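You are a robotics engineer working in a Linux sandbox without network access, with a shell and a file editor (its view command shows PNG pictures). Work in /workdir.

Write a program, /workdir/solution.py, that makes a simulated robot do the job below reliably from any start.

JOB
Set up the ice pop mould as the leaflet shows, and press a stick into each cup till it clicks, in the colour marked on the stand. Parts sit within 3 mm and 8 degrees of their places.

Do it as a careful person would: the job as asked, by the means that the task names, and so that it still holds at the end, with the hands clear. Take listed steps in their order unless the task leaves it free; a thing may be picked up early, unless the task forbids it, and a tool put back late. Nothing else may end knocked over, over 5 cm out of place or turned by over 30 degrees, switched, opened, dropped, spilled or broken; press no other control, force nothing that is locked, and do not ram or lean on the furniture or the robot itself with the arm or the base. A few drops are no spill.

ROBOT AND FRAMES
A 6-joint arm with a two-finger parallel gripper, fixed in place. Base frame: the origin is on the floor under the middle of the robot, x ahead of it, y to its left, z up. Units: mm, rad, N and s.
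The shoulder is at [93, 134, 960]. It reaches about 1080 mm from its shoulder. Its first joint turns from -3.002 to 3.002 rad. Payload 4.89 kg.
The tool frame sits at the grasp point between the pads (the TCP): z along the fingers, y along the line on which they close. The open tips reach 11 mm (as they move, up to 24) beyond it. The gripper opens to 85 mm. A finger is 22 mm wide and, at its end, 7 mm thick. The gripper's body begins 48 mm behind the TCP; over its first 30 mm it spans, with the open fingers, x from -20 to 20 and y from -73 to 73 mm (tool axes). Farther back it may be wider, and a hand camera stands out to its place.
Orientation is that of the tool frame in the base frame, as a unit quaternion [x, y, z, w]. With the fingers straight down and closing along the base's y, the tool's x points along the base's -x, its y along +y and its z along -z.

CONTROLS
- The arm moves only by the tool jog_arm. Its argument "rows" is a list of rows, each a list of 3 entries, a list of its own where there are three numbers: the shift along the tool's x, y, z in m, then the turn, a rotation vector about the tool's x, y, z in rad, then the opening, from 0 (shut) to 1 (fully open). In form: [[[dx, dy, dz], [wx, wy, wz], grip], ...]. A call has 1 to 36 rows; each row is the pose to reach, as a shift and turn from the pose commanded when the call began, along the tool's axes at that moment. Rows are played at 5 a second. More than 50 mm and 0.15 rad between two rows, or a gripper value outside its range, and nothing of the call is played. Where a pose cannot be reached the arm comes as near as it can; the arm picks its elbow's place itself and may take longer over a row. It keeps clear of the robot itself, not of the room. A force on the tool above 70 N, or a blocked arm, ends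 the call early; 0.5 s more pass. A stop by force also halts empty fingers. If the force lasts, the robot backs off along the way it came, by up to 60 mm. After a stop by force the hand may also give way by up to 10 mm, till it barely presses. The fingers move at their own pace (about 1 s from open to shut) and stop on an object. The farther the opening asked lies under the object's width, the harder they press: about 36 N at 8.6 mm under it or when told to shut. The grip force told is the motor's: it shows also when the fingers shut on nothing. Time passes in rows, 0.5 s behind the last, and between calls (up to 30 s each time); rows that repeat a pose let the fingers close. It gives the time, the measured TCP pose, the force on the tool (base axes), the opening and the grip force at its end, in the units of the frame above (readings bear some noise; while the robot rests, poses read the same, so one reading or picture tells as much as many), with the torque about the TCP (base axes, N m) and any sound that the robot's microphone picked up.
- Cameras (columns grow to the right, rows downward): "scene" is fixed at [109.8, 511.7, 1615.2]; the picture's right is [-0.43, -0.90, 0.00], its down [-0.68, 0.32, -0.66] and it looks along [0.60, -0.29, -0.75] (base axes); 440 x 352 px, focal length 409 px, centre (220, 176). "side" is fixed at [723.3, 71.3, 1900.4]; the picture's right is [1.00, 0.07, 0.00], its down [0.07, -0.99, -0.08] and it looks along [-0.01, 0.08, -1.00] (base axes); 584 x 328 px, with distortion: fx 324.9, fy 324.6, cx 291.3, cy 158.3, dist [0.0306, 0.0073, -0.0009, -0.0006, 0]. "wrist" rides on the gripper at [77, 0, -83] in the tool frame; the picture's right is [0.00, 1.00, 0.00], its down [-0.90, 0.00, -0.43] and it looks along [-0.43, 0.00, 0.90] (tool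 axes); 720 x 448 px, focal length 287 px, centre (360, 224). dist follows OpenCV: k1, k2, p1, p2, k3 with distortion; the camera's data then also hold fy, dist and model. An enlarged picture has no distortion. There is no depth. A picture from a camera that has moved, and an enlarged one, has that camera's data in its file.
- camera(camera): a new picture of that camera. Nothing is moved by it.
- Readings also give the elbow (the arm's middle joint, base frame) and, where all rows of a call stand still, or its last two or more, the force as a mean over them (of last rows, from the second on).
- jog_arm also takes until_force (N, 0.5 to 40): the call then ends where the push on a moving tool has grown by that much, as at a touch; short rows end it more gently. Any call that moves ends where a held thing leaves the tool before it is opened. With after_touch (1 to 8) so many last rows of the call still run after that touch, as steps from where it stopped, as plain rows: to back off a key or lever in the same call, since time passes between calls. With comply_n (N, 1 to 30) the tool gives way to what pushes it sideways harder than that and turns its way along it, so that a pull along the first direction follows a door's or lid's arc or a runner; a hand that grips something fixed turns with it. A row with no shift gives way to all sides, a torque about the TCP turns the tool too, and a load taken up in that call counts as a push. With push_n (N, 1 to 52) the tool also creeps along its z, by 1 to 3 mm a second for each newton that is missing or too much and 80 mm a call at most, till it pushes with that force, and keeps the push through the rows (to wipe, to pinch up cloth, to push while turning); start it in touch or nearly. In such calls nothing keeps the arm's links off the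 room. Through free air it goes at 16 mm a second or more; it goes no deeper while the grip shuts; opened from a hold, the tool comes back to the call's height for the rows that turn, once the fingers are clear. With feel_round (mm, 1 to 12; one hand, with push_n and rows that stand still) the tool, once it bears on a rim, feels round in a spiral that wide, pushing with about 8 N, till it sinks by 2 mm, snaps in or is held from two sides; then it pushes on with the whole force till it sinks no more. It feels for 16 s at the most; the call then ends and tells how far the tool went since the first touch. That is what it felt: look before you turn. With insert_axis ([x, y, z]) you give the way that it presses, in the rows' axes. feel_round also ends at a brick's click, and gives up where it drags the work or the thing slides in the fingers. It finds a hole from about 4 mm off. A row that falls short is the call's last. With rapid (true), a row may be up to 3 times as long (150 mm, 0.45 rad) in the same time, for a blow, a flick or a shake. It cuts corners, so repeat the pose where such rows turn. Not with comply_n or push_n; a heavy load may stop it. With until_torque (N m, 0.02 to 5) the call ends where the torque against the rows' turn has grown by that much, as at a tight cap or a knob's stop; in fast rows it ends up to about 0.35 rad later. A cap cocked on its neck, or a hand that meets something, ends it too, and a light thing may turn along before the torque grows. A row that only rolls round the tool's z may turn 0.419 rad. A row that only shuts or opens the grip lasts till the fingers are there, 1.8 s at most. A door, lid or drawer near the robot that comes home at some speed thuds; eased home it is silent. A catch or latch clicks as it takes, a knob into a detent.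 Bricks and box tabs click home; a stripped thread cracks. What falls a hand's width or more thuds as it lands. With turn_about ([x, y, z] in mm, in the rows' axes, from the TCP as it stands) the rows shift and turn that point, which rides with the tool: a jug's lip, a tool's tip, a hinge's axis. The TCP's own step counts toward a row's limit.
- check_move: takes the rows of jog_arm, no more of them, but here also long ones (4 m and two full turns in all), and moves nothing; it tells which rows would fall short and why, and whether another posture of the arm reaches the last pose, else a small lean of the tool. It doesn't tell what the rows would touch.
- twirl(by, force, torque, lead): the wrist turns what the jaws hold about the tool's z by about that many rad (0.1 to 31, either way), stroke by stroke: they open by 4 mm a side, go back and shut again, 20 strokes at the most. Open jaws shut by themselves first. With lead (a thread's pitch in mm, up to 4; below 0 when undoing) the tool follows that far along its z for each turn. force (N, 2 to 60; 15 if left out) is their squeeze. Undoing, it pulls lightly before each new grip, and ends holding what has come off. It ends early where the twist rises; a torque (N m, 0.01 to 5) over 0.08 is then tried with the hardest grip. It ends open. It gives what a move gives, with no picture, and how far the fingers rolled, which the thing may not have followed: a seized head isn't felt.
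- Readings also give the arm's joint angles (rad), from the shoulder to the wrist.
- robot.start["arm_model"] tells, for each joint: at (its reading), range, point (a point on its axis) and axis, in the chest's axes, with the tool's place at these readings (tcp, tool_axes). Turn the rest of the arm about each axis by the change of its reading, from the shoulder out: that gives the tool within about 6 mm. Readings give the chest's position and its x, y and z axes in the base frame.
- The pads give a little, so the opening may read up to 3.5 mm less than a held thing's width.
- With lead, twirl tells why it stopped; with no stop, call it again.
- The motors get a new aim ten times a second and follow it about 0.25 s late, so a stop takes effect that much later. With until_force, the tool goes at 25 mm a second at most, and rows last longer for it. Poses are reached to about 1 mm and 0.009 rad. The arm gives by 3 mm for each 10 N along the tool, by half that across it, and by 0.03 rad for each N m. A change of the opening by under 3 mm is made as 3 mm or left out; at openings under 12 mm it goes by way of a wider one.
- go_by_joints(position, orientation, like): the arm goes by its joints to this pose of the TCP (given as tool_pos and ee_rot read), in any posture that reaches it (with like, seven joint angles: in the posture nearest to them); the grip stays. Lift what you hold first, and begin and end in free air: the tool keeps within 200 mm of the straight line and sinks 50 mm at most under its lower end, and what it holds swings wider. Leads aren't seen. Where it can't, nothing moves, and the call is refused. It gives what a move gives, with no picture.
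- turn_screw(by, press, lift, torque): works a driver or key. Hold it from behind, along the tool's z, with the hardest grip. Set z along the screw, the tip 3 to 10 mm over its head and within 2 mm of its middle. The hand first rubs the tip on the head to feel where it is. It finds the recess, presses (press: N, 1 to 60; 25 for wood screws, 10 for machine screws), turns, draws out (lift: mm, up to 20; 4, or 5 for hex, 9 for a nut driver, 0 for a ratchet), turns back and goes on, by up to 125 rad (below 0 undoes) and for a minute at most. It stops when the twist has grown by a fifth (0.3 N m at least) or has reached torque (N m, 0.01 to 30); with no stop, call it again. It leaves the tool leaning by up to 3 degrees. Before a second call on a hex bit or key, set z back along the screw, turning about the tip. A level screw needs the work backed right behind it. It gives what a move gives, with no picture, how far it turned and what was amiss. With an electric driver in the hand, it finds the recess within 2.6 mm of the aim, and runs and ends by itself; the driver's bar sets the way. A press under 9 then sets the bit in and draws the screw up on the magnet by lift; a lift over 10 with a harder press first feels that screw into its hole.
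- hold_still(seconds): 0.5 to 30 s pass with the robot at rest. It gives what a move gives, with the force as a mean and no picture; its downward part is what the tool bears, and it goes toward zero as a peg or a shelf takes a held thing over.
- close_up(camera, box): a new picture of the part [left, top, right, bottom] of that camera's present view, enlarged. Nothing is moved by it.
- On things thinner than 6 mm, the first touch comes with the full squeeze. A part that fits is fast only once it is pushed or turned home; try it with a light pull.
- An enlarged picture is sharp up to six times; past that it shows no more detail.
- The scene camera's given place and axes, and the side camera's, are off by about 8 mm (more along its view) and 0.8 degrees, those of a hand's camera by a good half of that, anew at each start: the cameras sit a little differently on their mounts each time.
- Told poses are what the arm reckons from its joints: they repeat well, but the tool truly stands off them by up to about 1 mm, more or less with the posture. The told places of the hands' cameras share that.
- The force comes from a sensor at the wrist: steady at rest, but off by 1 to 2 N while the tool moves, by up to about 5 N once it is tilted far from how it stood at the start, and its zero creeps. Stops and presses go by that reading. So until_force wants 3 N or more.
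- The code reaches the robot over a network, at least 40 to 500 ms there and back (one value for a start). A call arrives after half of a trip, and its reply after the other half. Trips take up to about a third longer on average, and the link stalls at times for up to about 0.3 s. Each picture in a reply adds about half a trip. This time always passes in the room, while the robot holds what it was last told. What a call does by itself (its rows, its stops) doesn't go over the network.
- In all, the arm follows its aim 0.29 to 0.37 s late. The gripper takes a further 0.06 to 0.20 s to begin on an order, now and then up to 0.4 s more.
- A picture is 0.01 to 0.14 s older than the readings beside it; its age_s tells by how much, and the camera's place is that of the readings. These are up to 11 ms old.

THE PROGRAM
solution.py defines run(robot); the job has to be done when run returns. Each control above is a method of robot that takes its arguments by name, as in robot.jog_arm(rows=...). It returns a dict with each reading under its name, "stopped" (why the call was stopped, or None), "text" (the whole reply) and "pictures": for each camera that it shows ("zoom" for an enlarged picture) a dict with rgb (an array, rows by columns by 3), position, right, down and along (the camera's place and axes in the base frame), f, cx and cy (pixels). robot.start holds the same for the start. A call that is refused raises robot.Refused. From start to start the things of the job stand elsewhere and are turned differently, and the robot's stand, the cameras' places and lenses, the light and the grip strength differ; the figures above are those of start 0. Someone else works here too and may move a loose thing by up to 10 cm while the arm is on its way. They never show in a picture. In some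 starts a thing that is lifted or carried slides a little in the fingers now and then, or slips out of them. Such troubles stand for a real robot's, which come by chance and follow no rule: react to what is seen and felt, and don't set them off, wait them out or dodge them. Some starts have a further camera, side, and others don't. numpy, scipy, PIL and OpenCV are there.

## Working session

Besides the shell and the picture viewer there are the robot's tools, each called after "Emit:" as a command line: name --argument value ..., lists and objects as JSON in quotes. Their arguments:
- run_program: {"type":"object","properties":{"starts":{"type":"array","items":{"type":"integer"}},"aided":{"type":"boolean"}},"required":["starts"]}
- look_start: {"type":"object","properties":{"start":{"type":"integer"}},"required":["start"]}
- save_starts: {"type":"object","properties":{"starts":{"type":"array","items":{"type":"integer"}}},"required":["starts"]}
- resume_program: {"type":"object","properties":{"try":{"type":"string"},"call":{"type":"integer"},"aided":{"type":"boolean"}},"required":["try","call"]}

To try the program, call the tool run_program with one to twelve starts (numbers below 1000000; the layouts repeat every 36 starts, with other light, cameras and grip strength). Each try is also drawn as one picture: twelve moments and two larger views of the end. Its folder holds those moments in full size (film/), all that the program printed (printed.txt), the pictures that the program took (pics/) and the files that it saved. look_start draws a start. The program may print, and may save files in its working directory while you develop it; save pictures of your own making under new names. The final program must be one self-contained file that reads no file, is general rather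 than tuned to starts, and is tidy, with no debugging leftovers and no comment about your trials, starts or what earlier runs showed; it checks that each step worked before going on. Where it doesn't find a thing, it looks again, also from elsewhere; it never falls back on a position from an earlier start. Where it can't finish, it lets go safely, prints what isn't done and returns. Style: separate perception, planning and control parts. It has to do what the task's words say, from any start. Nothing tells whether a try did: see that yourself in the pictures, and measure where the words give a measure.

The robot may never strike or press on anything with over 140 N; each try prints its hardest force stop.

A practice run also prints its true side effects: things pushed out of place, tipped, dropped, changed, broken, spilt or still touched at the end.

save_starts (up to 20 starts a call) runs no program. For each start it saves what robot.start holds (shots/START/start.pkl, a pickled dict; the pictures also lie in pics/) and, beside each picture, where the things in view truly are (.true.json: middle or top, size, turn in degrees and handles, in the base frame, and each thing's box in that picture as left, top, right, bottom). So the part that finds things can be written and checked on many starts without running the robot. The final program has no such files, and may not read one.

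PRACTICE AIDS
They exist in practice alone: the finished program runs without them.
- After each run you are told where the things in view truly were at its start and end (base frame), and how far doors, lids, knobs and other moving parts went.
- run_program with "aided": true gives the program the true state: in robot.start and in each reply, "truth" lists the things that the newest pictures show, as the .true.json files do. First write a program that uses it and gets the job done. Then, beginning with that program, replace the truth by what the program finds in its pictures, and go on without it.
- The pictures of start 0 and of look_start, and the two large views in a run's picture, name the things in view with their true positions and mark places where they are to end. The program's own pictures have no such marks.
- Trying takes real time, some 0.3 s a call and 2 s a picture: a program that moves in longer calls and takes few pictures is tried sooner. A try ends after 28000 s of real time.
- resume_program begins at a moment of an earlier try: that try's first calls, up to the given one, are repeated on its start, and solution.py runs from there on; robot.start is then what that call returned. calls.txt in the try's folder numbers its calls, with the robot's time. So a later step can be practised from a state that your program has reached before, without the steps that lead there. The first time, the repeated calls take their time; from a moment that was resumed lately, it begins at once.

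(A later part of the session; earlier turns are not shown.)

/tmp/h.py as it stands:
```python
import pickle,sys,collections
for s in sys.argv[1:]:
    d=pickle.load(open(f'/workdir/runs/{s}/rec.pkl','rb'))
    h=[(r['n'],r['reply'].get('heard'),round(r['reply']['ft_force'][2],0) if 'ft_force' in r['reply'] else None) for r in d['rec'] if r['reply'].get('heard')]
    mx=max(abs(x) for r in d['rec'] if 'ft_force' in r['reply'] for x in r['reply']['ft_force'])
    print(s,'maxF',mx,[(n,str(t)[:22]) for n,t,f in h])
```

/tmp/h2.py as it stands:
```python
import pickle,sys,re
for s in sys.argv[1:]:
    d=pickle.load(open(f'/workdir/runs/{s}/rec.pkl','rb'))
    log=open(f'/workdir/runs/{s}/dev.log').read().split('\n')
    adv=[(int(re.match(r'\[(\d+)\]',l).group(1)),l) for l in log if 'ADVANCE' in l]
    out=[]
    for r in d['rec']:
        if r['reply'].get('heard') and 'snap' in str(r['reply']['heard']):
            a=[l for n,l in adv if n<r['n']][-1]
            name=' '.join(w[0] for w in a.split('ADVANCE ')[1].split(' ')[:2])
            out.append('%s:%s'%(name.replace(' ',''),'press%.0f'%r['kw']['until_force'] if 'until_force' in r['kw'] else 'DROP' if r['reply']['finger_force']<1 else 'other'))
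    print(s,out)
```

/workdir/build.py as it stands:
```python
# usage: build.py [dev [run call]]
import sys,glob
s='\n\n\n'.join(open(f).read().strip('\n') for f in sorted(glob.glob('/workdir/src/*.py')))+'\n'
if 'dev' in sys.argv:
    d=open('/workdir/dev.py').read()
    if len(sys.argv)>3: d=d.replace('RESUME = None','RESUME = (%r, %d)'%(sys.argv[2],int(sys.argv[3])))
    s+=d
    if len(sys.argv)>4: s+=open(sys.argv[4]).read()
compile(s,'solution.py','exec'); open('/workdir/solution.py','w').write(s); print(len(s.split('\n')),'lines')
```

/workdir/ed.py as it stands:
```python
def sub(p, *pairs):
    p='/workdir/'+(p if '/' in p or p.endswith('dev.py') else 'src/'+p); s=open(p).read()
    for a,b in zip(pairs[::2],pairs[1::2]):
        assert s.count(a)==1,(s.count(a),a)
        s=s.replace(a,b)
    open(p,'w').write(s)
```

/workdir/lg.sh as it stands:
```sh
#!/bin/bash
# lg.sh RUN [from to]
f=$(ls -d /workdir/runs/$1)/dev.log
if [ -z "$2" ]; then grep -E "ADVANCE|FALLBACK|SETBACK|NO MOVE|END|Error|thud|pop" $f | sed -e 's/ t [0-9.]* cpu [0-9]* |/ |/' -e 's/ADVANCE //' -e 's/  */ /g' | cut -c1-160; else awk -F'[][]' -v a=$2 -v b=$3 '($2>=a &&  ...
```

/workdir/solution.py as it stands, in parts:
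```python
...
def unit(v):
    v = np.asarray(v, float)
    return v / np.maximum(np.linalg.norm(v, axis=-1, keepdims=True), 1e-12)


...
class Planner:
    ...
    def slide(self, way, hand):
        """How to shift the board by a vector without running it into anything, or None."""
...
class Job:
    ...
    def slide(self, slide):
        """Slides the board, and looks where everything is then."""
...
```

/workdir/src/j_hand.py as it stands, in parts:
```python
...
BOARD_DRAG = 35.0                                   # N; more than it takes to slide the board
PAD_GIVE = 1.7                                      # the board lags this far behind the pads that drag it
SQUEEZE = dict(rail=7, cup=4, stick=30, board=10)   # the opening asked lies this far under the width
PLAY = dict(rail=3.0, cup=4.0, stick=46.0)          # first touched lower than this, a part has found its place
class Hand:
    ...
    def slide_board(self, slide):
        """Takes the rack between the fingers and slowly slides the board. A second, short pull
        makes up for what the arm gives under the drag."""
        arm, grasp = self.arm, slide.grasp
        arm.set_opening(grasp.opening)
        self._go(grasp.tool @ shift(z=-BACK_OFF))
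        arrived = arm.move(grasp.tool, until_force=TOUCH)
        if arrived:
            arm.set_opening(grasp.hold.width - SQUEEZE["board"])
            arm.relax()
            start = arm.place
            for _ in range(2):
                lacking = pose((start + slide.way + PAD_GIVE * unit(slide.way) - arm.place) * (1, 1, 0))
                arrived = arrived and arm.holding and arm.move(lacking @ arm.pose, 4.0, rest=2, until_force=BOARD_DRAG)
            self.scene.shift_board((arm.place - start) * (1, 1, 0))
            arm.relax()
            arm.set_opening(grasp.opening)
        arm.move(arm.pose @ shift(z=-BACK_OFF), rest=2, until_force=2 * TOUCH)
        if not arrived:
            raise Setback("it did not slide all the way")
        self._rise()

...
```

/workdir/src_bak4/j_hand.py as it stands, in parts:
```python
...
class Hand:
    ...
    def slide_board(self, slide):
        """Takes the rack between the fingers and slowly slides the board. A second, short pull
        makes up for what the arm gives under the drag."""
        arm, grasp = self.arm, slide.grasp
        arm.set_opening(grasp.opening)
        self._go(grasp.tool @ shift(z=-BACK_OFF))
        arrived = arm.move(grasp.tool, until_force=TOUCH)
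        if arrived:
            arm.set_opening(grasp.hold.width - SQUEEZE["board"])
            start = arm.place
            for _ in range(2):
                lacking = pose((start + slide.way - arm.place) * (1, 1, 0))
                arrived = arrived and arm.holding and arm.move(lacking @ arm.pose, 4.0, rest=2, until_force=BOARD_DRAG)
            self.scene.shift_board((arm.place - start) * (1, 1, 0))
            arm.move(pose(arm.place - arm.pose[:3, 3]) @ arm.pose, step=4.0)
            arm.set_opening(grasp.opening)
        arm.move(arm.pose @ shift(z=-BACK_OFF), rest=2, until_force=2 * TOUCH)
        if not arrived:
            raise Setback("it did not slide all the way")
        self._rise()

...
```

```bash
cd /workdir && ls -d runs/03* | tr '\n' ' ' && echo && R="032_start153 032_start147 032_start120 032_start121 032_start122 032_start123" && python3 /tmp/h2.py $R && python3 /tmp/h.py $R | cut -c1-200 && grep -E "SURVEY|SLIDE" runs/032_start153/dev.log | cut -c1-130; for r in $R; do echo "$r adv $(grep -c ADVANCE runs/$r/dev.log) inplace $(grep ADVANCE runs/$r/dev.log | grep -c 'in place') setbacks $(grep -c SETBACK runs/$r/dev.log)"; done
```

```text
runs/030_start108 runs/030_start109 runs/030_start110 runs/030_start111 runs/030_start112 runs/030_start113 runs/030_start114 runs/030_start115 runs/030_start116 runs/030_start117 runs/030_start118 runs/030_start119 runs/031_start117 runs/032_start120 runs/032_start121 runs/032_start122 runs/032_start123 runs/032_start147 runs/032_start153 
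032_start153 ['bl:press14', 'bm:press14', 'br:DROP', 'fm:press7', 'fr:press15', 'fl:press13']
032_start147 ['bl:press7', 'bm:press7', 'br:press14', 'fl:press23', 'fm:press13', 'fr:press32']
032_start120 ['bl:press18', 'bm:press7', 'br:press31', 'fl:press23', 'fm:press23', 'fr:press18']
032_start121 ['bl:press14', 'bm:press7', 'br:press7', 'fl:press5', 'fm:press6', 'fr:press33']
032_start122 ['bl:press8', 'bm:press9', 'br:press9', 'fl:press9', 'fm:press15', 'fr:press9']
032_start123 ['bl:press7', 'bm:press7', 'br:press24', 'fl:DROP', 'fm:press9', 'fr:press8']
032_start153 maxF 13.8 [(248, 'snap'), (294, 'snap'), (327, 'snap'), (386, 'snap'), (431, 'snap'), (519, 'snap')]
032_start147 maxF 29.2 [(205, 'snap'), (240, 'snap'), (284, 'snap'), (330, 'snap'), (391, 'snap'), (441, 'snap')]
032_start120 maxF 15.0 [(190, 'snap'), (209, 'snap'), (258, 'snap'), (293, 'snap'), (342, 'snap'), (440, 'snap')]
032_start121 maxF 12.2 [(260, 'snap'), (277, 'snap'), (294, 'snap'), (327, 'snap'), (362, 'snap'), (392, 'thud'), (443, 'snap')]
032_start122 maxF 12.1 [(227, 'snap'), (245, 'snap'), (277, 'snap'), (377, 'snap'), (425, 'snap'), (477, 'snap')]
032_start123 maxF 11.7 [(97, 'thud'), (215, 'snap'), (232, 'snap'), (253, 'snap'), (286, 'snap'), (330, 'snap'), (377, 'snap')]
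[25] SURVEY 10 views; marks ['red', 'yellow', 'green'] seated 0 loose 14 board [0. 0.] yaw -0.0
[170] SURVEY 10 views; marks ['red', 'yellow', 'green'] seated 7 loose 7 board [-0.2 -0. ] yaw -0.0
[205] SURVEY 9 views; marks ['red', 'yellow', 'green'] seated 8 loose 6 board [-0.1 -0.2] yaw -0.0
[456] SURVEY 10 views; marks ['red', 'yellow', 'green'] seated 13 loose 1 board [-0.2  0.1] yaw 0.0
[456] ADVANCE SLIDE [-48.  -0.   0.] hold (190, 25.5, 71.0) lean 10 op 54
[490] SURVEY 10 views; marks ['red', 'yellow', 'green'] seated 13 loose 1 board [-48.4  -1.2] yaw 0.2
[542] SURVEY 9 views; marks ['red', 'yellow', 'green'] seated 14 loose 0 board [-48.4  -1.3] yaw 0.2
[542] ADVANCE SLIDE [48.4  1.3  0. ] hold (190, 25.5, 71.0) lean 10 op 54
[576] SURVEY 10 views; marks ['red', 'yellow', 'green'] seated 14 loose 0 board [1.1 1.5] yaw -0.0
032_start153 adv 28 inplace 5 setbacks 1
032_start147 adv 24 inplace 4 setbacks 1
032_start120 adv 24 inplace 3 setbacks 0
032_start121 adv 22 inplace 2 setbacks 3
032_start122 adv 26 inplace 5 setbacks 3
032_start123 adv 20 inplace 2 setbacks 1
```

```bash
cd /workdir && ./lg.sh 032_start120 | cut -c1-150 | tail -22
```

```text
[107] front left cup | cup white [-371.6 18.5 -0.2] yaw 160.9 tilt 0.0 head -78 -> ToSeat cost 0.4+2.1 w 39/54 slant 0 lean 0/0
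[123] front middle cup | cup white [-377.7 -98.7 -0.2] yaw -64.3 tilt 0.1 head -29 -> ToSeat cost 0.4+2.1 w 39/54 slant 0 lean 0/0
[139] front right cup | cup white [ 3.7 183.9 0.3] yaw 141.3 tilt 0.2 head -76 -> ToSeat cost 0.6+2.6 w 39/54 slant 10 lean 10/10
[177] back left stick | stick red [304.7 25.7 77.6] yaw -178.1 tilt 1.4 head -57 -> ToSeat cost 1.3+0.9 w 12/26 slant 22 lean 22/23
[194] back middle stick | stick yellow [ 51.3 -139. 20.1] yaw -99.4 tilt 107.4 head -92 -> ToSeat cost 2.8+3.0 w 13/40 slant 45 lean 62/45
[213] back right stick | stick green [422.7 27.9 18.8] yaw -111.9 tilt 109.4 head 158 -> ToParking stem cost 7.8+3.1 w 9/18 slant 90 lean 48/17
[229] back right stick | stick green [-241.2 224.3 17.8] yaw -152.6 tilt 104.2 head -150 -> ToSeat loosely cost 2.9+1.9 w 12/40 slant 53 lean 52/52
[247] back right stick | stick green [ 55.2 33.6 113.8] yaw -75.1 tilt 0.4 head 173 -> ToSeat in place cost 0.1+1.3 w 12/26 slant 0 lean 0/0
[262] front left stick | stick red [225. -93.2 19.9] yaw -169.0 tilt 107.0 head 17 -> ToParking stem cost 2.9+2.8 w 7/24 slant 120 lean 30/13
[278] front left stick | stick red [-398.7 64.4 17.6] yaw -172.8 tilt 106.4 head 1 -> ToSeat cost 3.4+2.4 w 13/40 slant 60 lean 46/60
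[297] front middle stick | stick yellow [ 111.5 -132.3 20.2] yaw 146.8 tilt 107.1 head 150 -> ToParking cost 1.0+2.5 w 17/40 slant 98 lean 17/9
[313] front middle stick | stick yellow [-280.8 224.4 17.5] yaw -118.2 tilt 106.9 head -120 -> ToSeat loosely cost 3.5+3.1 w 12/40 slant 75 lean 32/75
[332] front middle stick | stick yellow [ 1.6 -31.7 115.2] yaw -74.6 tilt 1.4 head -65 -> ToSeat in place cost 0.1+1.3 w 12/26 slant 0 lean 1/0
[346] NO MOVE
[365] NO MOVE
[365] SLIDE [-48. -0. -0.] hold (190, 25.5, 71.0) lean 0 op 54
[397] front right stick | stick green [372.8 95. 20.6] yaw -66.0 tilt 106.8 head 103 -> ToParking stem cost 4.4+2.9 w 9/24 slant 135 lean 47/28
[414] front right stick | stick green [-129.8 183.1 18.3] yaw -28.6 tilt 106.5 head 150 -> ToSeat loosely cost 3.3+2.6 w 12/40 slant 68 lean 39/68
[432] front right stick | stick green [ 8.5 -32. 113.4] yaw 74.9 tilt 0.3 head -138 -> ToSeat in place cost 0.1+1.3 w 12/26 slant 0 lean 0/0
[468] SLIDE [49.4 1.5 -0. ] hold (190, 25.5, 71.0) lean 0 op 54
[498] SLIDE [-3.4 -1.2 -0.1] hold (190, 25.5, 71.0) lean 10 op 54
[531] END cpu 258
```

```bash
cd /workdir && cat > /tmp/e.py <<'EOF'
from ed import sub
sub('j_hand.py',
'''PAD_GIVE = 1.7                                      # the board lags this far behind the pads that drag it
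''','',
'''start + slide.way + PAD_GIVE * unit(slide.way) - arm.place''','''start + slide.way - arm.place''')
EOF
PYTHONPATH=/workdir python3 /tmp/e.py && python3 build.py && python3 /tmp/unused.py && awk 'length>120 {print FILENAME": "FNR": "length}' solution.py; grep -nE "open\(|pickle|truth|RESUME|Recorder" solution.py; md5sum solution.py
```

```text
2453 lines
never read: ['_', '__init__']
rail_holds {'part'}
rack_holds {'board'}
places {'grip'}
suits {'slant', 'width'}
undefined: {'setback'}
17d57e54593ffff1991617dcfe7f7e2a  solution.py
```

Emit:
run_program --starts '[124,125,126,127,128,129,130,131,132,133,134,135]' --aided false

```text
start 124: the program ran to its end; ended at 1101 s after 442 calls; force stops 0; side effects: none; picture: runs/033_start124/film.png
truly, at the start (base frame, mm): blue rail middle [655.0, 322.0, 766.0], turned -45.0 degrees; blue rail middle [973.0, 4.0, 766.0], turned -45.0 degrees; mould cup middle [456.0, 264.0, 781.0], turned -145.0 degrees; mould cup middle [588.0, 282.0, 790.0], turned 127.0 degrees; mould cup middle [742.0, 343.0, 781.0], turned -157.0 degrees; mould cup middle [487.0, 192.0, 756.0], turned -44.0 degrees; mould cup middle [479.0, 363.0, 781.0], turned 15.0 degrees; mould cup middle [513.0, 122.0, 781.0], turned 171.0 degrees; red pop stick middle [930.0, -60.0, 804.0], turned -45.0 degrees; yellow pop stick middle [776.0, -125.0, 763.0], turned 53.0 degrees; green pop stick middle [1033.0, -175.0, 763.0], turned 8.0 degrees; red pop stick middle [890.0, -212.0, 763.0], turned 88.0 degrees; yellow pop stick middle [621.0, 20.0, 763.0], turned 145.0 degrees; green pop stick middle [1056.0, -132.0, 762.0], turned -24.0 degrees; folded orange t-shirt middle [252.0, 551.0, 771.0], turned -44.0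 degrees; folded orange t-shirt middle [248.0, 553.0, 750.0], turned -46.0 degrees
truly, at the end (base frame, mm): blue rail middle [765.0, 115.0, 828.0], turned -45.0 degrees; blue rail middle [720.0, 70.0, 828.0], turned 135.0 degrees; mould cup middle [805.0, 75.0, 804.0], turned 80.0 degrees; mould cup middle [725.0, 155.0, 804.0], turned 127.0 degrees; mould cup middle [765.0, 115.0, 804.0], turned -124.0 degrees; mould cup middle [760.0, 30.0, 804.0], turned 170.0 degrees; mould cup middle [682.0, 109.0, 804.0], turned -97.0 degrees; mould cup middle [720.0, 70.0, 804.0], turned 157.0 degrees; red pop stick middle [726.0, 154.0, 834.0], turned -45.0 degrees; yellow pop stick middle [720.0, 70.0, 834.0], turned -45.0 degrees; green pop stick middle [804.0, 75.0, 834.0], turned -45.0 degrees; red pop stick middle [681.0, 109.0, 834.0], turned 135.0 degrees; yellow pop stick middle [766.0, 114.0, 833.0], turned -45.0 degrees; green pop stick middle [759.0, 30.0, 834.0], turned -45.0 degrees; mould board middle [767.0, 117.0, 775.0], turned -45.0 degrees; mould stand middle [743.0, 92.0, 794.0], turned -45.0 degrees
front right stick: a stick did not come up
The mould is set up.

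start 125: the program ran to its end; ended at 885 s after 363 calls; force stops 0; side effects: none; picture: runs/033_start125/film.png
truly, at the start (base frame, mm): blue rail middle [655.0, 464.0, 766.0], turned -45.0 degrees; blue rail middle [973.0, 146.0, 766.0], turned -45.0 degrees; mould cup middle [498.0, 308.0, 781.0], turned -108.0 degrees; mould cup middle [521.0, 542.0, 781.0], turned 34.0 degrees; mould cup middle [915.0, 287.0, 781.0], turned -139.0 degrees; mould cup middle [422.0, 467.0, 781.0], turned 62.0 degrees; mould cup middle [453.0, 361.0, 781.0], turned 112.0 degrees; mould cup middle [584.0, 191.0, 781.0], turned 147.0 degrees; red pop stick middle [975.0, 38.0, 804.0], turned -102.0 degrees; yellow pop stick middle [835.0, 79.0, 804.0], turned -45.0 degrees; green pop stick middle [863.0, -90.0, 763.0], turned 56.0 degrees; red pop stick middle [999.0, -43.0, 763.0], turned -48.0 degrees; yellow pop stick middle [884.0, 127.0, 804.0], turned -45.0 degrees; green pop stick middle [821.0, -10.0, 763.0], turned -114.0 degrees; mould stand middle [742.0, 233.0, 794.0], turned -45.0 degrees
truly, at the end (base frame, mm): blue rail middle [765.0, 256.0, 828.0], turned -45.0 degrees; blue rail middle [720.0, 210.0, 828.0], turned -45.0 degrees; mould cup middle [765.0, 256.0, 804.0], turned -139.0 degrees; mould cup middle [680.0, 250.0, 804.0], turned 29.0 degrees; mould cup middle [760.0, 171.0, 804.0], turned -86.0 degrees; mould cup middle [720.0, 210.0, 804.0], turned 5.0 degrees; mould cup middle [806.0, 217.0, 804.0], turned 88.0 degrees; mould cup middle [726.0, 296.0, 804.0], turned 139.0 degrees; red pop stick middle [727.0, 296.0, 834.0], turned -44.0 degrees; yellow pop stick middle [720.0, 210.0, 833.0], turned -45.0 degrees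; green pop stick middle [760.0, 170.0, 833.0], turned -45.0 degrees; red pop stick middle [679.0, 251.0, 833.0], turned 136.0 degrees; yellow pop stick middle [766.0, 256.0, 834.0], turned -45.0 degrees; green pop stick middle [806.0, 217.0, 833.0], turned 135.0 degrees; mould board middle [767.0, 258.0, 775.0], turned -45.0 degrees; mould stand middle [743.0, 234.0, 794.0], turned -45.0 degrees
The mould is set up.

start 126: the program ran to its end; ended at 952 s after 395 calls; force stops 0; side effects: none; picture: runs/033_start126/film.png
truly, at the start (base frame, mm): blue rail middle [655.0, 464.0, 766.0], turned -45.0 degrees; blue rail middle [973.0, 146.0, 766.0], turned -45.0 degrees; mould cup middle [504.0, 540.0, 781.0], turned -159.0 degrees; mould cup middle [399.0, 399.0, 781.0], turned -15.0 degrees; mould cup middle [858.0, 273.0, 790.0], turned 13.0 degrees; mould cup middle [453.0, 493.0, 781.0], turned -161.0 degrees; mould cup middle [496.0, 425.0, 790.0], turned 71.0 degrees; mould cup middle [604.0, 327.0, 790.0], turned -128.0 degrees; red pop stick middle [904.0, 56.0, 799.0], turned 153.0 degrees; yellow pop stick middle [710.0, 102.0, 763.0], turned -63.0 degrees; green pop stick middle [967.0, 12.0, 804.0], turned -56.0 degrees; red pop stick middle [842.0, -61.0, 763.0], turned 76.0 degrees; yellow pop stick middle [776.0, 38.0, 762.0], turned -9.0 degrees; green pop stick middle [1052.0, -7.0, 762.0], turned -38.0 degrees; mould stand middle [742.0, 233.0, 794.0], turned -45.0 degrees; mould board middle [767.0, 258.0, 775.0], turned -45.0 degrees
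truly, at the end (base frame, mm): blue rail middle [765.0, 255.0, 828.0], turned -45.0 degrees; blue rail middle [721.0, 211.0, 828.0], turned -45.0 degrees; mould cup middle [682.0, 251.0, 804.0], turned 99.0 degrees; mould cup middle [805.0, 216.0, 804.0], turned -79.0 degrees; mould cup middle [760.0, 171.0, 804.0], turned 39.0 degrees; mould cup middle [722.0, 211.0, 804.0], turned 97.0 degrees; mould cup middle [765.0, 254.0, 804.0], turned 90.0 degrees; mould cup middle [726.0, 295.0, 804.0], turned -130.0 degrees; red pop stick middle [726.0, 295.0, 834.0], turned 134.0 degrees; yellow pop stick middle [765.0, 254.0, 833.0], turned -45.0 degrees; green pop stick middle [805.0, 216.0, 834.0], turned -45.0 degrees; red pop stick middle [682.0, 250.0, 833.0], turned 135.0 degrees; yellow pop stick middle [722.0, 211.0, 834.0], turned 135.0 degrees; green pop stick middle [761.0, 170.0, 834.0], turned -45.0 degrees; folded orange t-shirt middle [251.0, 693.0, 771.0], turned -44.0 degrees; folded orange t-shirt middle [248.0, 694.0, 750.0], turned -46.0 degrees
The mould is set up.

start 127: the program ran to its end; ended at 1304 s after 493 calls; force stops 0; side effects: none; picture: runs/033_start127/film.png
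truly, at the start (base frame, mm): blue rail middle [725.0, 393.0, 766.0], turned -45.0 degrees; blue rail middle [1044.0, 75.0, 766.0], turned -45.0 degrees; mould cup middle [491.0, 407.0, 781.0], turned 64.0 degrees; mould cup middle [553.0, 232.0, 781.0], turned -25.0 degrees; mould cup middle [698.0, 262.0, 790.0], turned 155.0 degrees; mould cup middle [519.0, 303.0, 756.0], turned -51.0 degrees; mould cup middle [593.0, 368.0, 790.0], turned 134.0 degrees; mould cup middle [677.0, 139.0, 781.0], turned -147.0 degrees; red pop stick middle [1101.0, 115.0, 763.0], turned 110.0 degrees; yellow pop stick middle [836.0, -23.0, 763.0], turned 112.0 degrees; green pop stick middle [986.0, -167.0, 763.0], turned 39.0 degrees; red pop stick middle [911.0, -109.0, 763.0], turned 154.0 degrees; yellow pop stick middle [752.0, 47.0, 763.0], turned 29.0 degrees; green pop stick middle [1065.0, -58.0, 804.0], turned -106.0 degrees; folded orange t-shirt middle [322.0, 622.0, 771.0], turned -44.0 degrees
truly, at the end (base frame, mm): blue rail middle [837.0, 185.0, 828.0], turned -45.0 degrees; blue rail middle [791.0, 140.0, 828.0], turned -45.0 degrees; mould cup middle [751.0, 181.0, 804.0], turned 15.0 degrees; mould cup middle [791.0, 141.0, 804.0], turned -79.0 degrees; mould cup middle [797.0, 225.0, 804.0], turned -157.0 degrees; mould cup middle [831.0, 102.0, 804.0], turned -92.0 degrees; mould cup middle [875.0, 145.0, 804.0], turned 73.0 degrees; mould cup middle [837.0, 184.0, 804.0], turned -174.0 degrees; red pop stick middle [797.0, 224.0, 833.0], turned -46.0 degrees; yellow pop stick middle [792.0, 140.0, 834.0], turned 135.0 degrees; green pop stick middle [830.0, 102.0, 834.0], turned 135.0 degrees; red pop stick middle [751.0, 181.0, 833.0], turned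 136.0 degrees; yellow pop stick middle [837.0, 185.0, 833.0], turned 135.0 degrees; green pop stick middle [876.0, 145.0, 833.0], turned -44.0 degrees
front rail: something near has been moved
front middle stick: the move was cut short
The mould is set up.

start 128: the program ran to its end; ended at 798 s after 340 calls; force stops 0; side effects: none; picture: runs/033_start128/film.png
truly, at the start (base frame, mm): blue rail middle [549.0, 358.0, 766.0], turned -45.0 degrees; blue rail middle [867.0, 40.0, 766.0], turned -45.0 degrees; mould cup middle [294.0, 305.0, 781.0], turned 20.0 degrees; mould cup middle [436.0, 266.0, 790.0], turned -45.0 degrees; mould cup middle [386.0, 180.0, 781.0], turned -158.0 degrees; mould cup middle [449.0, 340.0, 790.0], turned -23.0 degrees; mould cup middle [379.0, 397.0, 781.0], turned -13.0 degrees; mould cup middle [690.0, 304.0, 781.0], turned -23.0 degrees; red pop stick middle [952.0, 67.0, 763.0], turned 172.0 degrees; yellow pop stick middle [729.0, -28.0, 804.0], turned -45.0 degrees; green pop stick middle [967.0, -173.0, 763.0], turned 119.0 degrees; red pop stick middle [733.0, -152.0, 763.0], turned -61.0 degrees; yellow pop stick middle [659.0, -80.0, 763.0], turned -85.0 degrees; green pop stick middle [826.0, -175.0, 763.0], turned -146.0 degrees; mould stand middle [636.0, 127.0, 794.0], turned -45.0 degrees; mould board middle [661.0, 152.0, 775.0], turned -45.0 degrees
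truly, at the end (base frame, mm): blue rail middle [660.0, 150.0, 828.0], turned -45.0 degrees; blue rail middle [614.0, 104.0, 828.0], turned 135.0 degrees; mould cup middle [615.0, 104.0, 804.0], turned -41.0 degrees; mould cup middle [661.0, 150.0, 804.0], turned -33.0 degrees; mould cup middle [575.0, 143.0, 804.0], turned -146.0 degrees; mould cup middle [701.0, 110.0, 804.0], turned -74.0 degrees; mould cup middle [654.0, 65.0, 804.0], turned -17.0 degrees; mould cup middle [619.0, 190.0, 804.0], turned -20.0 degrees; red pop stick middle [576.0, 142.0, 833.0], turned -46.0 degrees; yellow pop stick middle [662.0, 149.0, 834.0], turned -44.0 degrees; green pop stick middle [655.0, 65.0, 833.0], turned -45.0 degrees; red pop stick middle [618.0, 190.0, 834.0], turned 135.0 degrees; yellow pop stick middle [616.0, 103.0, 833.0], turned -45.0 degrees; green pop stick middle [701.0, 110.0, 834.0], turned -45.0 degrees; mould board middle [661.0, 152.0, 775.0], turned -45.0 degrees
The mould is set up.

start 129: the program ran to its end; ended at 965 s after 316 calls; force stops 0; side effects: none; picture: runs/033_start129/film.png
truly, at the start (base frame, mm): blue rail middle [619.0, 429.0, 766.0], turned -45.0 degrees; blue rail middle [938.0, 110.0, 766.0], turned -45.0 degrees; mould cup middle [445.0, 507.0, 781.0], turned -26.0 degrees; mould cup middle [480.0, 442.0, 790.0], turned -142.0 degrees; mould cup middle [506.0, 225.0, 781.0], turned 153.0 degrees; mould cup middle [381.0, 395.0, 781.0], turned 73.0 degrees; mould cup middle [501.0, 353.0, 790.0], turned 115.0 degrees; mould cup middle [820.0, 315.0, 781.0], turned 42.0 degrees; red pop stick middle [1010.0, -20.0, 763.0], turned 26.0 degrees; yellow pop stick middle [760.0, -3.0,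 763.0], turned 101.0 degrees; green pop stick middle [888.0, -140.0, 763.0], turned -65.0 degrees; red pop stick middle [955.0, 233.0, 763.0], turned 91.0 degrees; yellow pop stick middle [632.0, 86.0, 763.0], turned -129.0 degrees; green pop stick middle [816.0, -62.0, 763.0], turned 100.0 degrees; mould stand middle [707.0, 198.0, 794.0], turned -45.0 degrees
truly, at the end (base frame, mm): blue rail middle [730.0, 220.0, 828.0], turned -45.0 degrees; blue rail middle [801.0, 212.0, 777.0], turned 136.0 degrees; mould cup middle [445.0, 507.0, 781.0], turned -26.0 degrees; mould cup middle [771.0, 182.0, 804.0], turned 104.0 degrees; mould cup middle [691.0, 259.0, 804.0], turned -113.0 degrees; mould cup middle [381.0, 395.0, 781.0], turned 73.0 degrees; mould cup middle [731.0, 220.0, 804.0], turned 77.0 degrees; mould cup middle [820.0, 315.0, 781.0], turned 42.0 degrees; red pop stick middle [1010.0, -20.0, 763.0], turned 26.0 degrees; yellow pop stick middle [760.0, -3.0, 763.0], turned 101.0 degrees; green pop stick middle [771.0, 182.0, 833.0], turned 135.0 degrees; red pop stick middle [691.0, 259.0, 833.0], turned -45.0 degrees; yellow pop stick middle [732.0, 220.0, 833.0], turned -45.0 degrees; green pop stick middle [816.0, -62.0, 763.0], turned 100.0 degrees; mould stand middle [707.0, 198.0, 794.0], turned -45.0 degrees; orange t-shirt middle [487.0, 742.0, 777.0], its own corners (two of the hem, then the upper outer ends) [[430.0, 687.0, 742.0], [474.0, 746.0, 741.0], [587.0, 711.0, 741.0], [390.0, 763.0, 741.0]], the middle of its top edge [555.0, 792.0, 745.0], 19% lying open
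front rail: the move was cut short
front rail: no way is found to bring a part there
Not done: front rail, front left cup, front middle cup, front right cup, front left stick, front middle stick, front right stick.

start 130: the program ran to its end; ended at 1004 s after 419 calls; force stops 0; side effects: none; picture: runs/033_start130/film.png
truly, at the start (base frame, mm): blue rail middle [655.0, 464.0, 766.0], turned -45.0 degrees; blue rail middle [973.0, 146.0, 766.0], turned -45.0 degrees; mould cup middle [462.0, 354.0, 781.0], turned 73.0 degrees; mould cup middle [502.0, 557.0, 781.0], turned -55.0 degrees; mould cup middle [568.0, 326.0, 790.0], turned -51.0 degrees; mould cup middle [602.0, 410.0, 790.0], turned 82.0 degrees; mould cup middle [434.0, 484.0, 781.0], turned -38.0 degrees; mould cup middle [604.0, 219.0, 781.0], turned 77.0 degrees; red pop stick middle [985.0, 225.0, 763.0], turned -68.0 degrees; yellow pop stick middle [642.0, 166.0, 763.0], turned -29.0 degrees; green pop stick middle [1057.0, 157.0, 763.0], turned -53.0 degrees; red pop stick middle [976.0, 36.0, 804.0], turned -45.0 degrees; yellow pop stick middle [884.0, 127.0, 804.0], turned -45.0 degrees; green pop stick middle [832.0, 8.0, 763.0], turned 143.0 degrees; mould stand middle [742.0, 233.0, 794.0], turned -45.0 degrees
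truly, at the end (base frame, mm): blue rail middle [766.0, 256.0, 828.0], turned -45.0 degrees; blue rail middle [720.0, 211.0, 828.0], turned -45.0 degrees; mould cup middle [721.0, 211.0, 804.0], turned 42.0 degrees; mould cup middle [761.0, 171.0, 804.0], turned -125.0 degrees; mould cup middle [726.0, 296.0, 804.0], turned -33.0 degrees; mould cup middle [765.0, 256.0, 804.0], turned 77.0 degrees; mould cup middle [681.0, 250.0, 804.0], turned -77.0 degrees; mould cup middle [806.0, 216.0, 804.0], turned 145.0 degrees; red pop stick middle [681.0, 251.0, 833.0], turned 135.0 degrees; yellow pop stick middle [720.0, 211.0, 834.0], turned -45.0 degrees; green pop stick middle [760.0, 172.0, 834.0], turned 135.0 degrees; red pop stick middle [727.0, 296.0, 833.0], turned -44.0 degrees; yellow pop stick middle [766.0, 256.0, 834.0], turned -45.0 degrees; green pop stick middle [806.0, 217.0, 834.0], turned -45.0 degrees; mould board middle [767.0, 258.0, 775.0], turned -45.0 degrees; mould stand middle [743.0, 234.0, 794.0], turned -45.0 degrees
front right cup: a cup did not come up
The mould is set up.

start 131: the program ran to its end; ended at 1240 s after 502 calls; force stops 0; side effects: none; picture: runs/033_start131/film.png
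truly, at the start (base frame, mm): blue rail middle [725.0, 393.0, 766.0], turned -45.0 degrees; blue rail middle [1044.0, 75.0, 766.0], turned -45.0 degrees; mould cup middle [574.0, 372.0, 790.0], turned 74.0 degrees; mould cup middle [523.0, 447.0, 781.0], turned 69.0 degrees; mould cup middle [610.0, 183.0, 781.0], turned -88.0 degrees; mould cup middle [523.0, 258.0, 781.0], turned -126.0 degrees; mould cup middle [605.0, 294.0, 790.0], turned -150.0 degrees; mould cup middle [801.0, 427.0, 781.0], turned -12.0 degrees; red pop stick middle [890.0, -94.0, 763.0], turned 106.0 degrees; yellow pop stick middle [863.0, -34.0, 762.0], turned -34.0 degrees; green pop stick middle [1023.0, 197.0, 763.0], turned -59.0 degrees; red pop stick middle [1088.0, 126.0, 763.0], turned 122.0 degrees; yellow pop stick middle [955.0, 57.0, 804.0], turned -45.0 degrees; green pop stick middle [947.0, -157.0, 763.0], turned -84.0 degrees; folded orange t-shirt middle [322.0, 622.0, 771.0], turned -44.0 degrees; folded orange t-shirt middle [319.0, 623.0, 750.0], turned -46.0 degrees
truly, at the end (base frame, mm): blue rail middle [836.0, 186.0, 828.0], turned -45.0 degrees; blue rail middle [790.0, 140.0, 828.0], turned -45.0 degrees; mould cup middle [874.0, 145.0, 804.0], turned 136.0 degrees; mould cup middle [750.0, 179.0, 804.0], turned 106.0 degrees; mould cup middle [835.0, 185.0, 804.0], turned -39.0 degrees; mould cup middle [831.0, 100.0, 804.0], turned 156.0 degrees; mould cup middle [797.0, 226.0, 804.0], turned -164.0 degrees; mould cup middle [790.0, 139.0, 804.0], turned -9.0 degrees; red pop stick middle [797.0, 225.0, 833.0], turned 135.0 degrees; yellow pop stick middle [789.0, 139.0, 834.0], turned -45.0 degrees; green pop stick middle [830.0, 100.0, 834.0],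 turned 135.0 degrees; red pop stick middle [750.0, 178.0, 833.0], turned -45.0 degrees; yellow pop stick middle [836.0, 185.0, 834.0], turned -46.0 degrees; green pop stick middle [875.0, 144.0, 833.0], turned -45.0 degrees
back right cup: the move was cut short
front middle cup: the move was cut short
The mould is set up.

start 132: the program ran to its end; ended at 1195 s after 489 calls; force stops 0; side effects: none; picture: runs/033_start132/film.png
truly, at the start (base frame, mm): blue rail middle [725.0, 322.0, 766.0], turned -45.0 degrees; blue rail middle [1044.0, 4.0, 766.0], turned -45.0 degrees; mould cup middle [490.0, 243.0, 781.0], turned -70.0 degrees; mould cup middle [532.0, 372.0, 781.0], turned 71.0 degrees; mould cup middle [913.0, 155.0, 790.0], turned 137.0 degrees; mould cup middle [566.0, 177.0, 781.0], turned -125.0 degrees; mould cup middle [607.0, 418.0, 781.0], turned -54.0 degrees; mould cup middle [711.0, 230.0, 790.0], turned -45.0 degrees; red pop stick middle [1095.0, 48.0, 763.0], turned -57.0 degrees; yellow pop stick middle [931.0, -38.0, 799.0], turned 61.0 degrees; green pop stick middle [1043.0, -208.0, 763.0], turned -126.0 degrees; red pop stick middle [977.0, -197.0, 763.0], turned -43.0 degrees; yellow pop stick middle [846.0, -132.0, 763.0], turned -142.0 degrees; green pop stick middle [952.0, -109.0, 804.0], turned -45.0 degrees; mould stand middle [813.0, 92.0, 794.0], turned -45.0 degrees; mould board middle [838.0, 117.0, 775.0], turned -45.0 degrees
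truly, at the end (base frame, mm): blue rail middle [837.0, 114.0, 828.0], turned -45.0 degrees; blue rail middle [791.0, 68.0, 828.0], turned -45.0 degrees; mould cup middle [876.0, 75.0, 804.0], turned -26.0 degrees; mould cup middle [791.0, 69.0, 804.0], turned 70.0 degrees; mould cup middle [831.0, 28.0, 804.0], turned 111.0 degrees; mould cup middle [837.0, 114.0, 804.0], turned -178.0 degrees; mould cup middle [752.0, 108.0, 804.0], turned -98.0 degrees; mould cup middle [797.0, 154.0, 804.0], turned -34.0 degrees; red pop stick middle [797.0, 154.0, 834.0], turned 135.0 degrees; yellow pop stick middle [837.0, 114.0, 834.0], turned 135.0 degrees; green pop stick middle [831.0, 27.0, 833.0], turned 135.0 degrees; red pop stick middle [751.0, 108.0, 833.0], turned 134.0 degrees; yellow pop stick middle [791.0, 69.0, 834.0], turned 135.0 degrees; green pop stick middle [877.0, 75.0, 834.0], turned -45.0 degrees
Not done: front right stick.

start 133: the program ran to its end; ended at 1342 s after 527 calls; force stops 0; side effects: none; picture: runs/033_start133/film.png
truly, at the start (base frame, mm): blue rail middle [725.0, 393.0, 766.0], turned -45.0 degrees; blue rail middle [1044.0, 75.0, 766.0], turned -45.0 degrees; mould cup middle [590.0, 299.0, 790.0], turned -139.0 degrees; mould cup middle [509.0, 383.0, 781.0], turned 48.0 degrees; mould cup middle [874.0, 366.0, 781.0], turned -64.0 degrees; mould cup middle [586.0, 456.0, 781.0], turned -142.0 degrees; mould cup middle [547.0, 247.0, 781.0], turned -156.0 degrees; mould cup middle [649.0, 272.0, 790.0], turned 172.0 degrees; red pop stick middle [952.0, -37.0, 804.0], turned -137.0 degrees; yellow pop stick middle [836.0, -45.0, 763.0], turned 174.0 degrees; green pop stick middle [1022.0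, -213.0, 763.0], turned 62.0 degrees; red pop stick middle [1117.0, 206.0, 763.0], turned 177.0 degrees; yellow pop stick middle [955.0, 57.0, 804.0], turned -45.0 degrees; green pop stick middle [953.0, -163.0, 763.0], turned 57.0 degrees; mould stand middle [813.0, 163.0, 794.0], turned -45.0 degrees; mould board middle [838.0, 188.0, 775.0], turned -45.0 degrees
truly, at the end (base frame, mm): blue rail middle [835.0, 186.0, 828.0], turned -45.0 degrees; blue rail middle [790.0, 140.0, 828.0], turned -45.0 degrees; mould cup middle [835.0, 187.0, 804.0], turned -112.0 degrees; mould cup middle [790.0, 140.0, 804.0], turned 29.0 degrees; mould cup middle [828.0, 101.0, 804.0], turned -136.0 degrees; mould cup middle [749.0, 179.0, 804.0], turned 171.0 degrees; mould cup middle [874.0, 146.0, 804.0], turned 126.0 degrees; mould cup middle [795.0, 225.0, 804.0], turned 165.0 degrees; red pop stick middle [795.0, 225.0, 833.0], turned -45.0 degrees; yellow pop stick middle [790.0, 140.0, 833.0], turned 135.0 degrees; green pop stick middle [829.0, 101.0, 833.0], turned -45.0 degrees; red pop stick middle [748.0, 179.0, 834.0], turned -45.0 degrees; yellow pop stick middle [836.0, 186.0, 834.0], turned -44.0 degrees; green pop stick middle [873.0, 147.0, 833.0], turned 135.0 degrees; mould board middle [838.0, 188.0, 775.0], turned -45.0 degrees; purple tea towel middle [1317.0, -50.0, 767.0], its own corners [[1358.0, -53.0, 741.0], [1390.0, -147.0, 741.0], [1400.0, -16.0, 741.0], [1224.0, 18.0, 742.0]], 17% lying open
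back rail: a stick did not come up
back middle stick: a stick did not come up
front middle stick: the move was cut short
The mould is set up.

start 134: the program ran to its end; ended at 1080 s after 397 calls; force stops 0; side effects: none; picture: runs/033_start134/film.png
truly, at the start (base frame, mm): blue rail middle [690.0, 429.0, 766.0], turned -45.0 degrees; blue rail middle [1008.0, 110.0, 766.0], turned -45.0 degrees; mould cup middle [472.0, 457.0, 781.0], turned 43.0 degrees; mould cup middle [509.0, 305.0, 781.0], turned -33.0 degrees; mould cup middle [645.0, 174.0, 781.0], turned -32.0 degrees; mould cup middle [589.0, 404.0, 790.0], turned 29.0 degrees; mould cup middle [433.0, 406.0, 781.0], turned 7.0 degrees; mould cup middle [841.0, 402.0, 781.0], turned 97.0 degrees; red pop stick middle [964.0, -129.0, 763.0], turned -36.0 degrees; yellow pop stick middle [870.0, 43.0, 804.0], turned -45.0 degrees; green pop stick middle [1063.0, -40.0, 763.0], turned 0.0 degrees; red pop stick middle [858.0, -64.0, 763.0], turned 41.0 degrees; yellow pop stick middle [919.0, 92.0, 804.0], turned -45.0 degrees; green pop stick middle [982.0, 233.0, 763.0], turned 140.0 degrees; mould stand middle [778.0, 198.0, 794.0], turned -45.0 degrees; mould board middle [803.0, 223.0, 775.0], turned -45.0 degrees
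truly, at the end (base frame, mm): blue rail middle [800.0, 221.0, 828.0], turned -45.0 degrees; blue rail middle [756.0, 175.0, 828.0], turned -45.0 degrees; mould cup middle [717.0, 215.0, 804.0], turned -1.0 degrees; mould cup middle [838.0, 181.0, 804.0], turned -34.0 degrees; mould cup middle [760.0, 261.0, 804.0], turned 71.0 degrees; mould cup middle [801.0, 221.0, 804.0], turned -7.0 degrees; mould cup middle [756.0, 175.0, 804.0], turned -53.0 degrees; mould cup middle [797.0, 135.0, 804.0], turned 8.0 degrees; red pop stick middle [716.0, 215.0, 833.0], turned 136.0 degrees; yellow pop stick middle [757.0, 175.0, 834.0], turned -45.0 degrees; green pop stick middle [797.0, 135.0, 834.0], turned 135.0 degrees; red pop stick middle [761.0, 261.0, 833.0], turned -45.0 degrees; yellow pop stick middle [802.0, 221.0, 834.0], turned -45.0 degrees; green pop stick middle [839.0, 181.0, 833.0], turned -45.0 degrees
The mould is set up.

start 135: the program ran to its end; ended at 943 s after 371 calls; force stops 0; side effects: none; picture: runs/033_start135/film.png
truly, at the start (base frame, mm): blue rail middle [619.0, 429.0, 766.0], turned -45.0 degrees; blue rail middle [938.0, 110.0, 766.0], turned -45.0 degrees; mould cup middle [495.0, 529.0, 781.0], turned 115.0 degrees; mould cup middle [524.0, 373.0, 790.0], turned 94.0 degrees; mould cup middle [817.0, 271.0, 790.0], turned 166.0 degrees; mould cup middle [429.0, 460.0, 757.0], turned 38.0 degrees; mould cup middle [396.0, 372.0, 781.0], turned 39.0 degrees; mould cup middle [781.0, 392.0, 781.0], turned 106.0 degrees; red pop stick middle [1004.0, 150.0, 763.0], turned 170.0 degrees; yellow pop stick middle [639.0, 71.0, 763.0], turned 140.0 degrees; green pop stick middle [955.0, 191.0, 758.0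], turned -64.0 degrees; red pop stick middle [874.0, -142.0, 763.0], turned -156.0 degrees; yellow pop stick middle [849.0, 92.0, 804.0], turned -45.0 degrees; green pop stick middle [981.0, -44.0, 763.0], turned -131.0 degrees; folded orange t-shirt middle [216.0, 658.0, 771.0], turned -44.0 degrees; folded orange t-shirt middle [213.0, 659.0, 750.0], turned -46.0 degrees
truly, at the end (base frame, mm): blue rail middle [730.0, 220.0, 828.0], turned -45.0 degrees; blue rail middle [684.0, 175.0, 828.0], turned -45.0 degrees; mould cup middle [684.0, 176.0, 804.0], turned 100.0 degrees; mould cup middle [730.0, 221.0, 804.0], turned 53.0 degrees; mould cup middle [690.0, 259.0, 804.0], turned -170.0 degrees; mould cup middle [723.0, 136.0, 804.0], turned -70.0 degrees; mould cup middle [643.0, 215.0, 804.0], turned 69.0 degrees; mould cup middle [768.0, 180.0, 804.0], turned 172.0 degrees; red pop stick middle [644.0, 214.0, 834.0], turned -45.0 degrees; yellow pop stick middle [684.0, 175.0, 833.0], turned -46.0 degrees; green pop stick middle [769.0, 180.0, 834.0], turned -45.0 degrees; red pop stick middle [690.0, 260.0, 834.0], turned 135.0 degrees; yellow pop stick middle [730.0, 221.0, 833.0], turned -45.0 degrees; green pop stick middle [724.0, 135.0, 833.0], turned -45.0 degrees; mould stand middle [707.0, 198.0, 794.0], turned -45.0 degrees
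The mould is set up.
```

View /workdir/runs/033_start129/film.png

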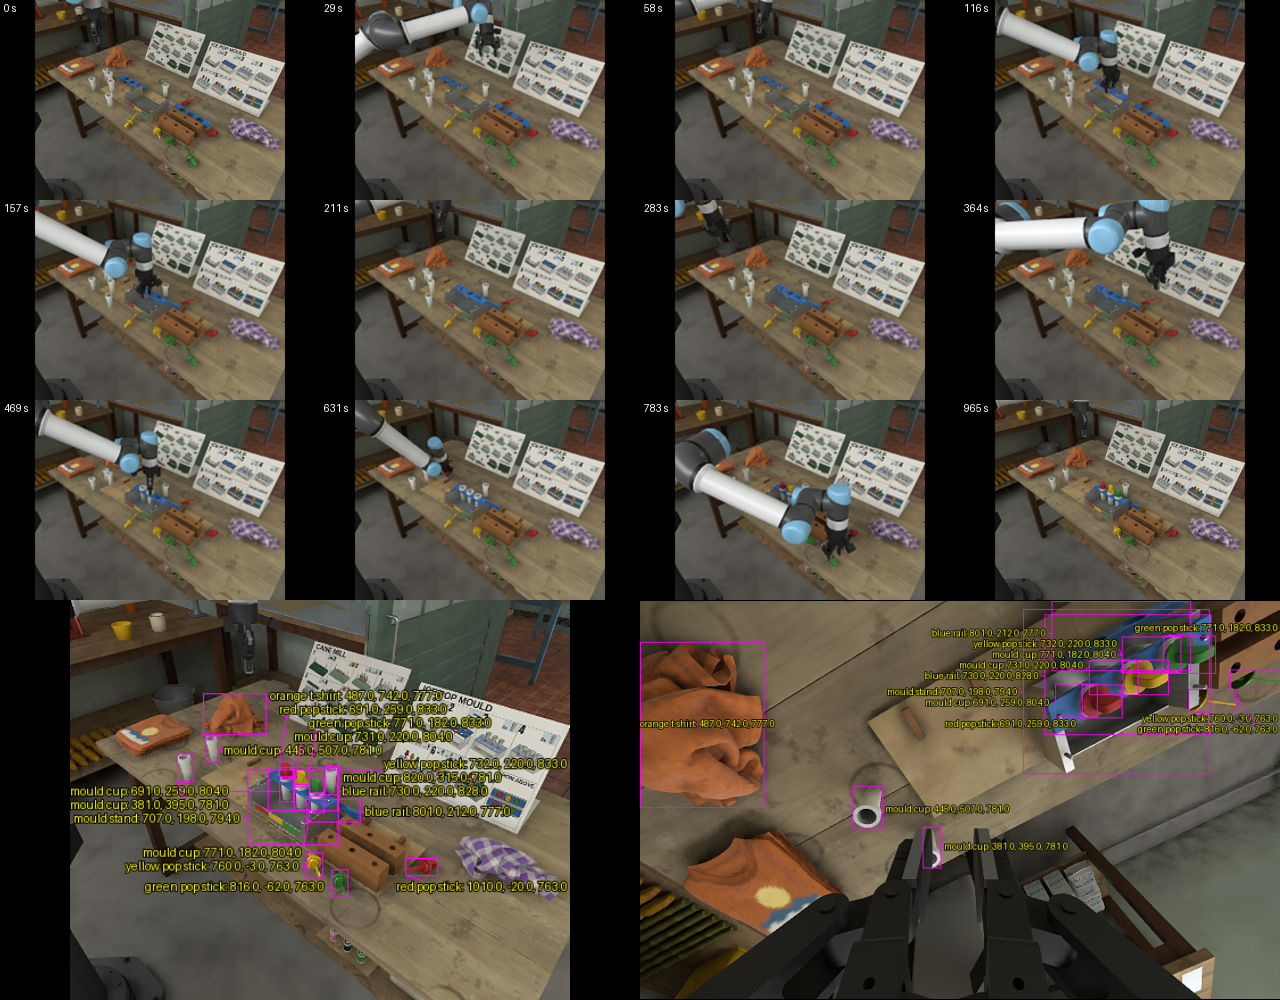

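```bash
cd /workdir && cat runs/033_start132/printed.txt; tail -130 runs/033_start132/calls.txt | awk '{printf "%s:%s ", $1, substr($4,1,3)}'; echo; ls runs/033_start132/pics | tail -5; ls runs/033_start129/pics | head -50 | tr '\n' ' '
```

```text
Not done: front right stick.
360:jog 361:jog 362:cam 363:jog 364:jog 365:jog 366:cam 367:jog 368:jog 369:jog 370:jog 371:jog 372:jog 373:jog 374:jog 375:jog 376:jog 377:cam 378:jog 379:jog 380:jog 381:cam 382:jog 383:jog 384:jog 385:jog 386:jog 387:jog 388:jog 389:jog 390:jog 391:jog 392:cam 393:jog 394:jog 395:jog 396:cam 397:jog 398:jog 399:jog 400:jog 401:jog 402:jog 403:jog 404:jog 405:jog 406:jog 407:cam 408:jog 409:jog 410:jog 411:cam 412:jog 413:jog 414:jog 415:jog 416:jog 417:jog 418:jog 419:jog 420:jog 421:jog 422:cam 423:jog 424:jog 425:jog 426:cam 427:jog 428:jog 429:jog 430:jog 431:jog 432:jog 433:jog 434:jog 435:jog 436:jog 437:cam 438:jog 439:jog 440:jog 441:cam 442:jog 443:jog 444:jog 445:jog 446:jog 447:jog 448:jog 449:jog 450:jog 451:jog 452:cam 453:jog 454:jog 455:jog 456:cam 457:jog 458:jog 459:jog 460:jog 461:jog 462:jog 463:jog 464:jog 465:jog 466:jog 467:jog 468:cam 469:jog 470:jog 471:cam 472:jog 473:jog 474:cam 475:jog 476:cam 477:jog 478:cam 479:jog 480:cam 481:jog 482:cam 483:jog 484:cam 485:jog 486:jog 487:cam 488:jog 489:cam 
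536_wrist.png
540_wrist.json
540_wrist.png
542_wrist.json
542_wrist.png
000_scene.json 000_scene.png 000_side.json 000_side.png 000_wrist.json 000_wrist.png 003_wrist.json 003_wrist.png 005_wrist.json 005_wrist.png 008_wrist.json 008_wrist.png 012_wrist.json 012_wrist.png 015_wrist.json 015_wrist.png 018_wrist.json 018_wrist.png 020_wrist.json 020_wrist.png 023_wrist.json 023_wrist.png 026_wrist.json 026_wrist.png 029_wrist.json 029_wrist.png 032_wrist.json 032_wrist.png 037_wrist.json 037_wrist.png 043_wrist.json 043_wrist.png 046_wrist.json 046_wrist.png 052_wrist.json 052_wrist.png 057_wrist.json 057_wrist.png 063_wrist.json 063_wrist.png 070_wrist.json 070_wrist.png 072_wrist.json 072_wrist.png 076_wrist.json 076_wrist.png 078_wrist.json 078_wrist.png 081_wrist.json 081_wrist.png 
```

```bash
cd /workdir && cp solution.py clean_v1.py && python3 build.py dev && cat rl.py
```

```text
2565 lines
# load recorded runs
exec(open('/workdir/tl.py').read())
_d=open('/workdir/dev.py').read(); exec(_d[_d.index('def _bodies'):_d.index('class Recorder')])
class FakeRobot:
    Refused=Exception
    def __init__(s,start): s.start=start
_R={}
def rec(run):
    run=glob.glob('/workdir/runs/%03d_*'%run)[0] if isinstance(run,int) else (run if '/' in run else '/workdir/runs/'+run)
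    if run not in _R: _R[run]=pickle.load(open(run+'/rec.pkl','rb'))
    return _R[run]
def job_at(run,n):
    R=rec(run); job=Job(FakeRobot(R['start'])); e=[r for r in R['rec'] if r['n']==n]
    st=e[0]['state'] if e and e[0]['state'] else R['states'].get(n) or R['final']
    load_state(job,st); return job
def view_at(run,n,job=None):
    R=rec(run); job=job or job_at(run,n); e=[r for r in R['rec'] if r['n']==n][0]; prev=[r for r in R['rec'] if r['n']<n and 'opening' in r['reply']]
    p=dict(e['reply']['pictures']['wrist']); p['rgb']=cv2.imdecode(p['rgb'],1)
    v=View(p,job.space.frame,job.arm.lens,prev[-1]['reply']['opening'] if prev else 85); v.truth=e['reply'].get('truth'); return v
def truth(v,job,name):
    F=invert(job.space.frame)
    return [(t['name'],apply(F,t['centre']).round(1),t['yaw'],t['tilt']) for t in v.truth or [] if name in t['name']]
def bright(im,g=0.7): return (255*(im/255.)**g).astype('u1')
```

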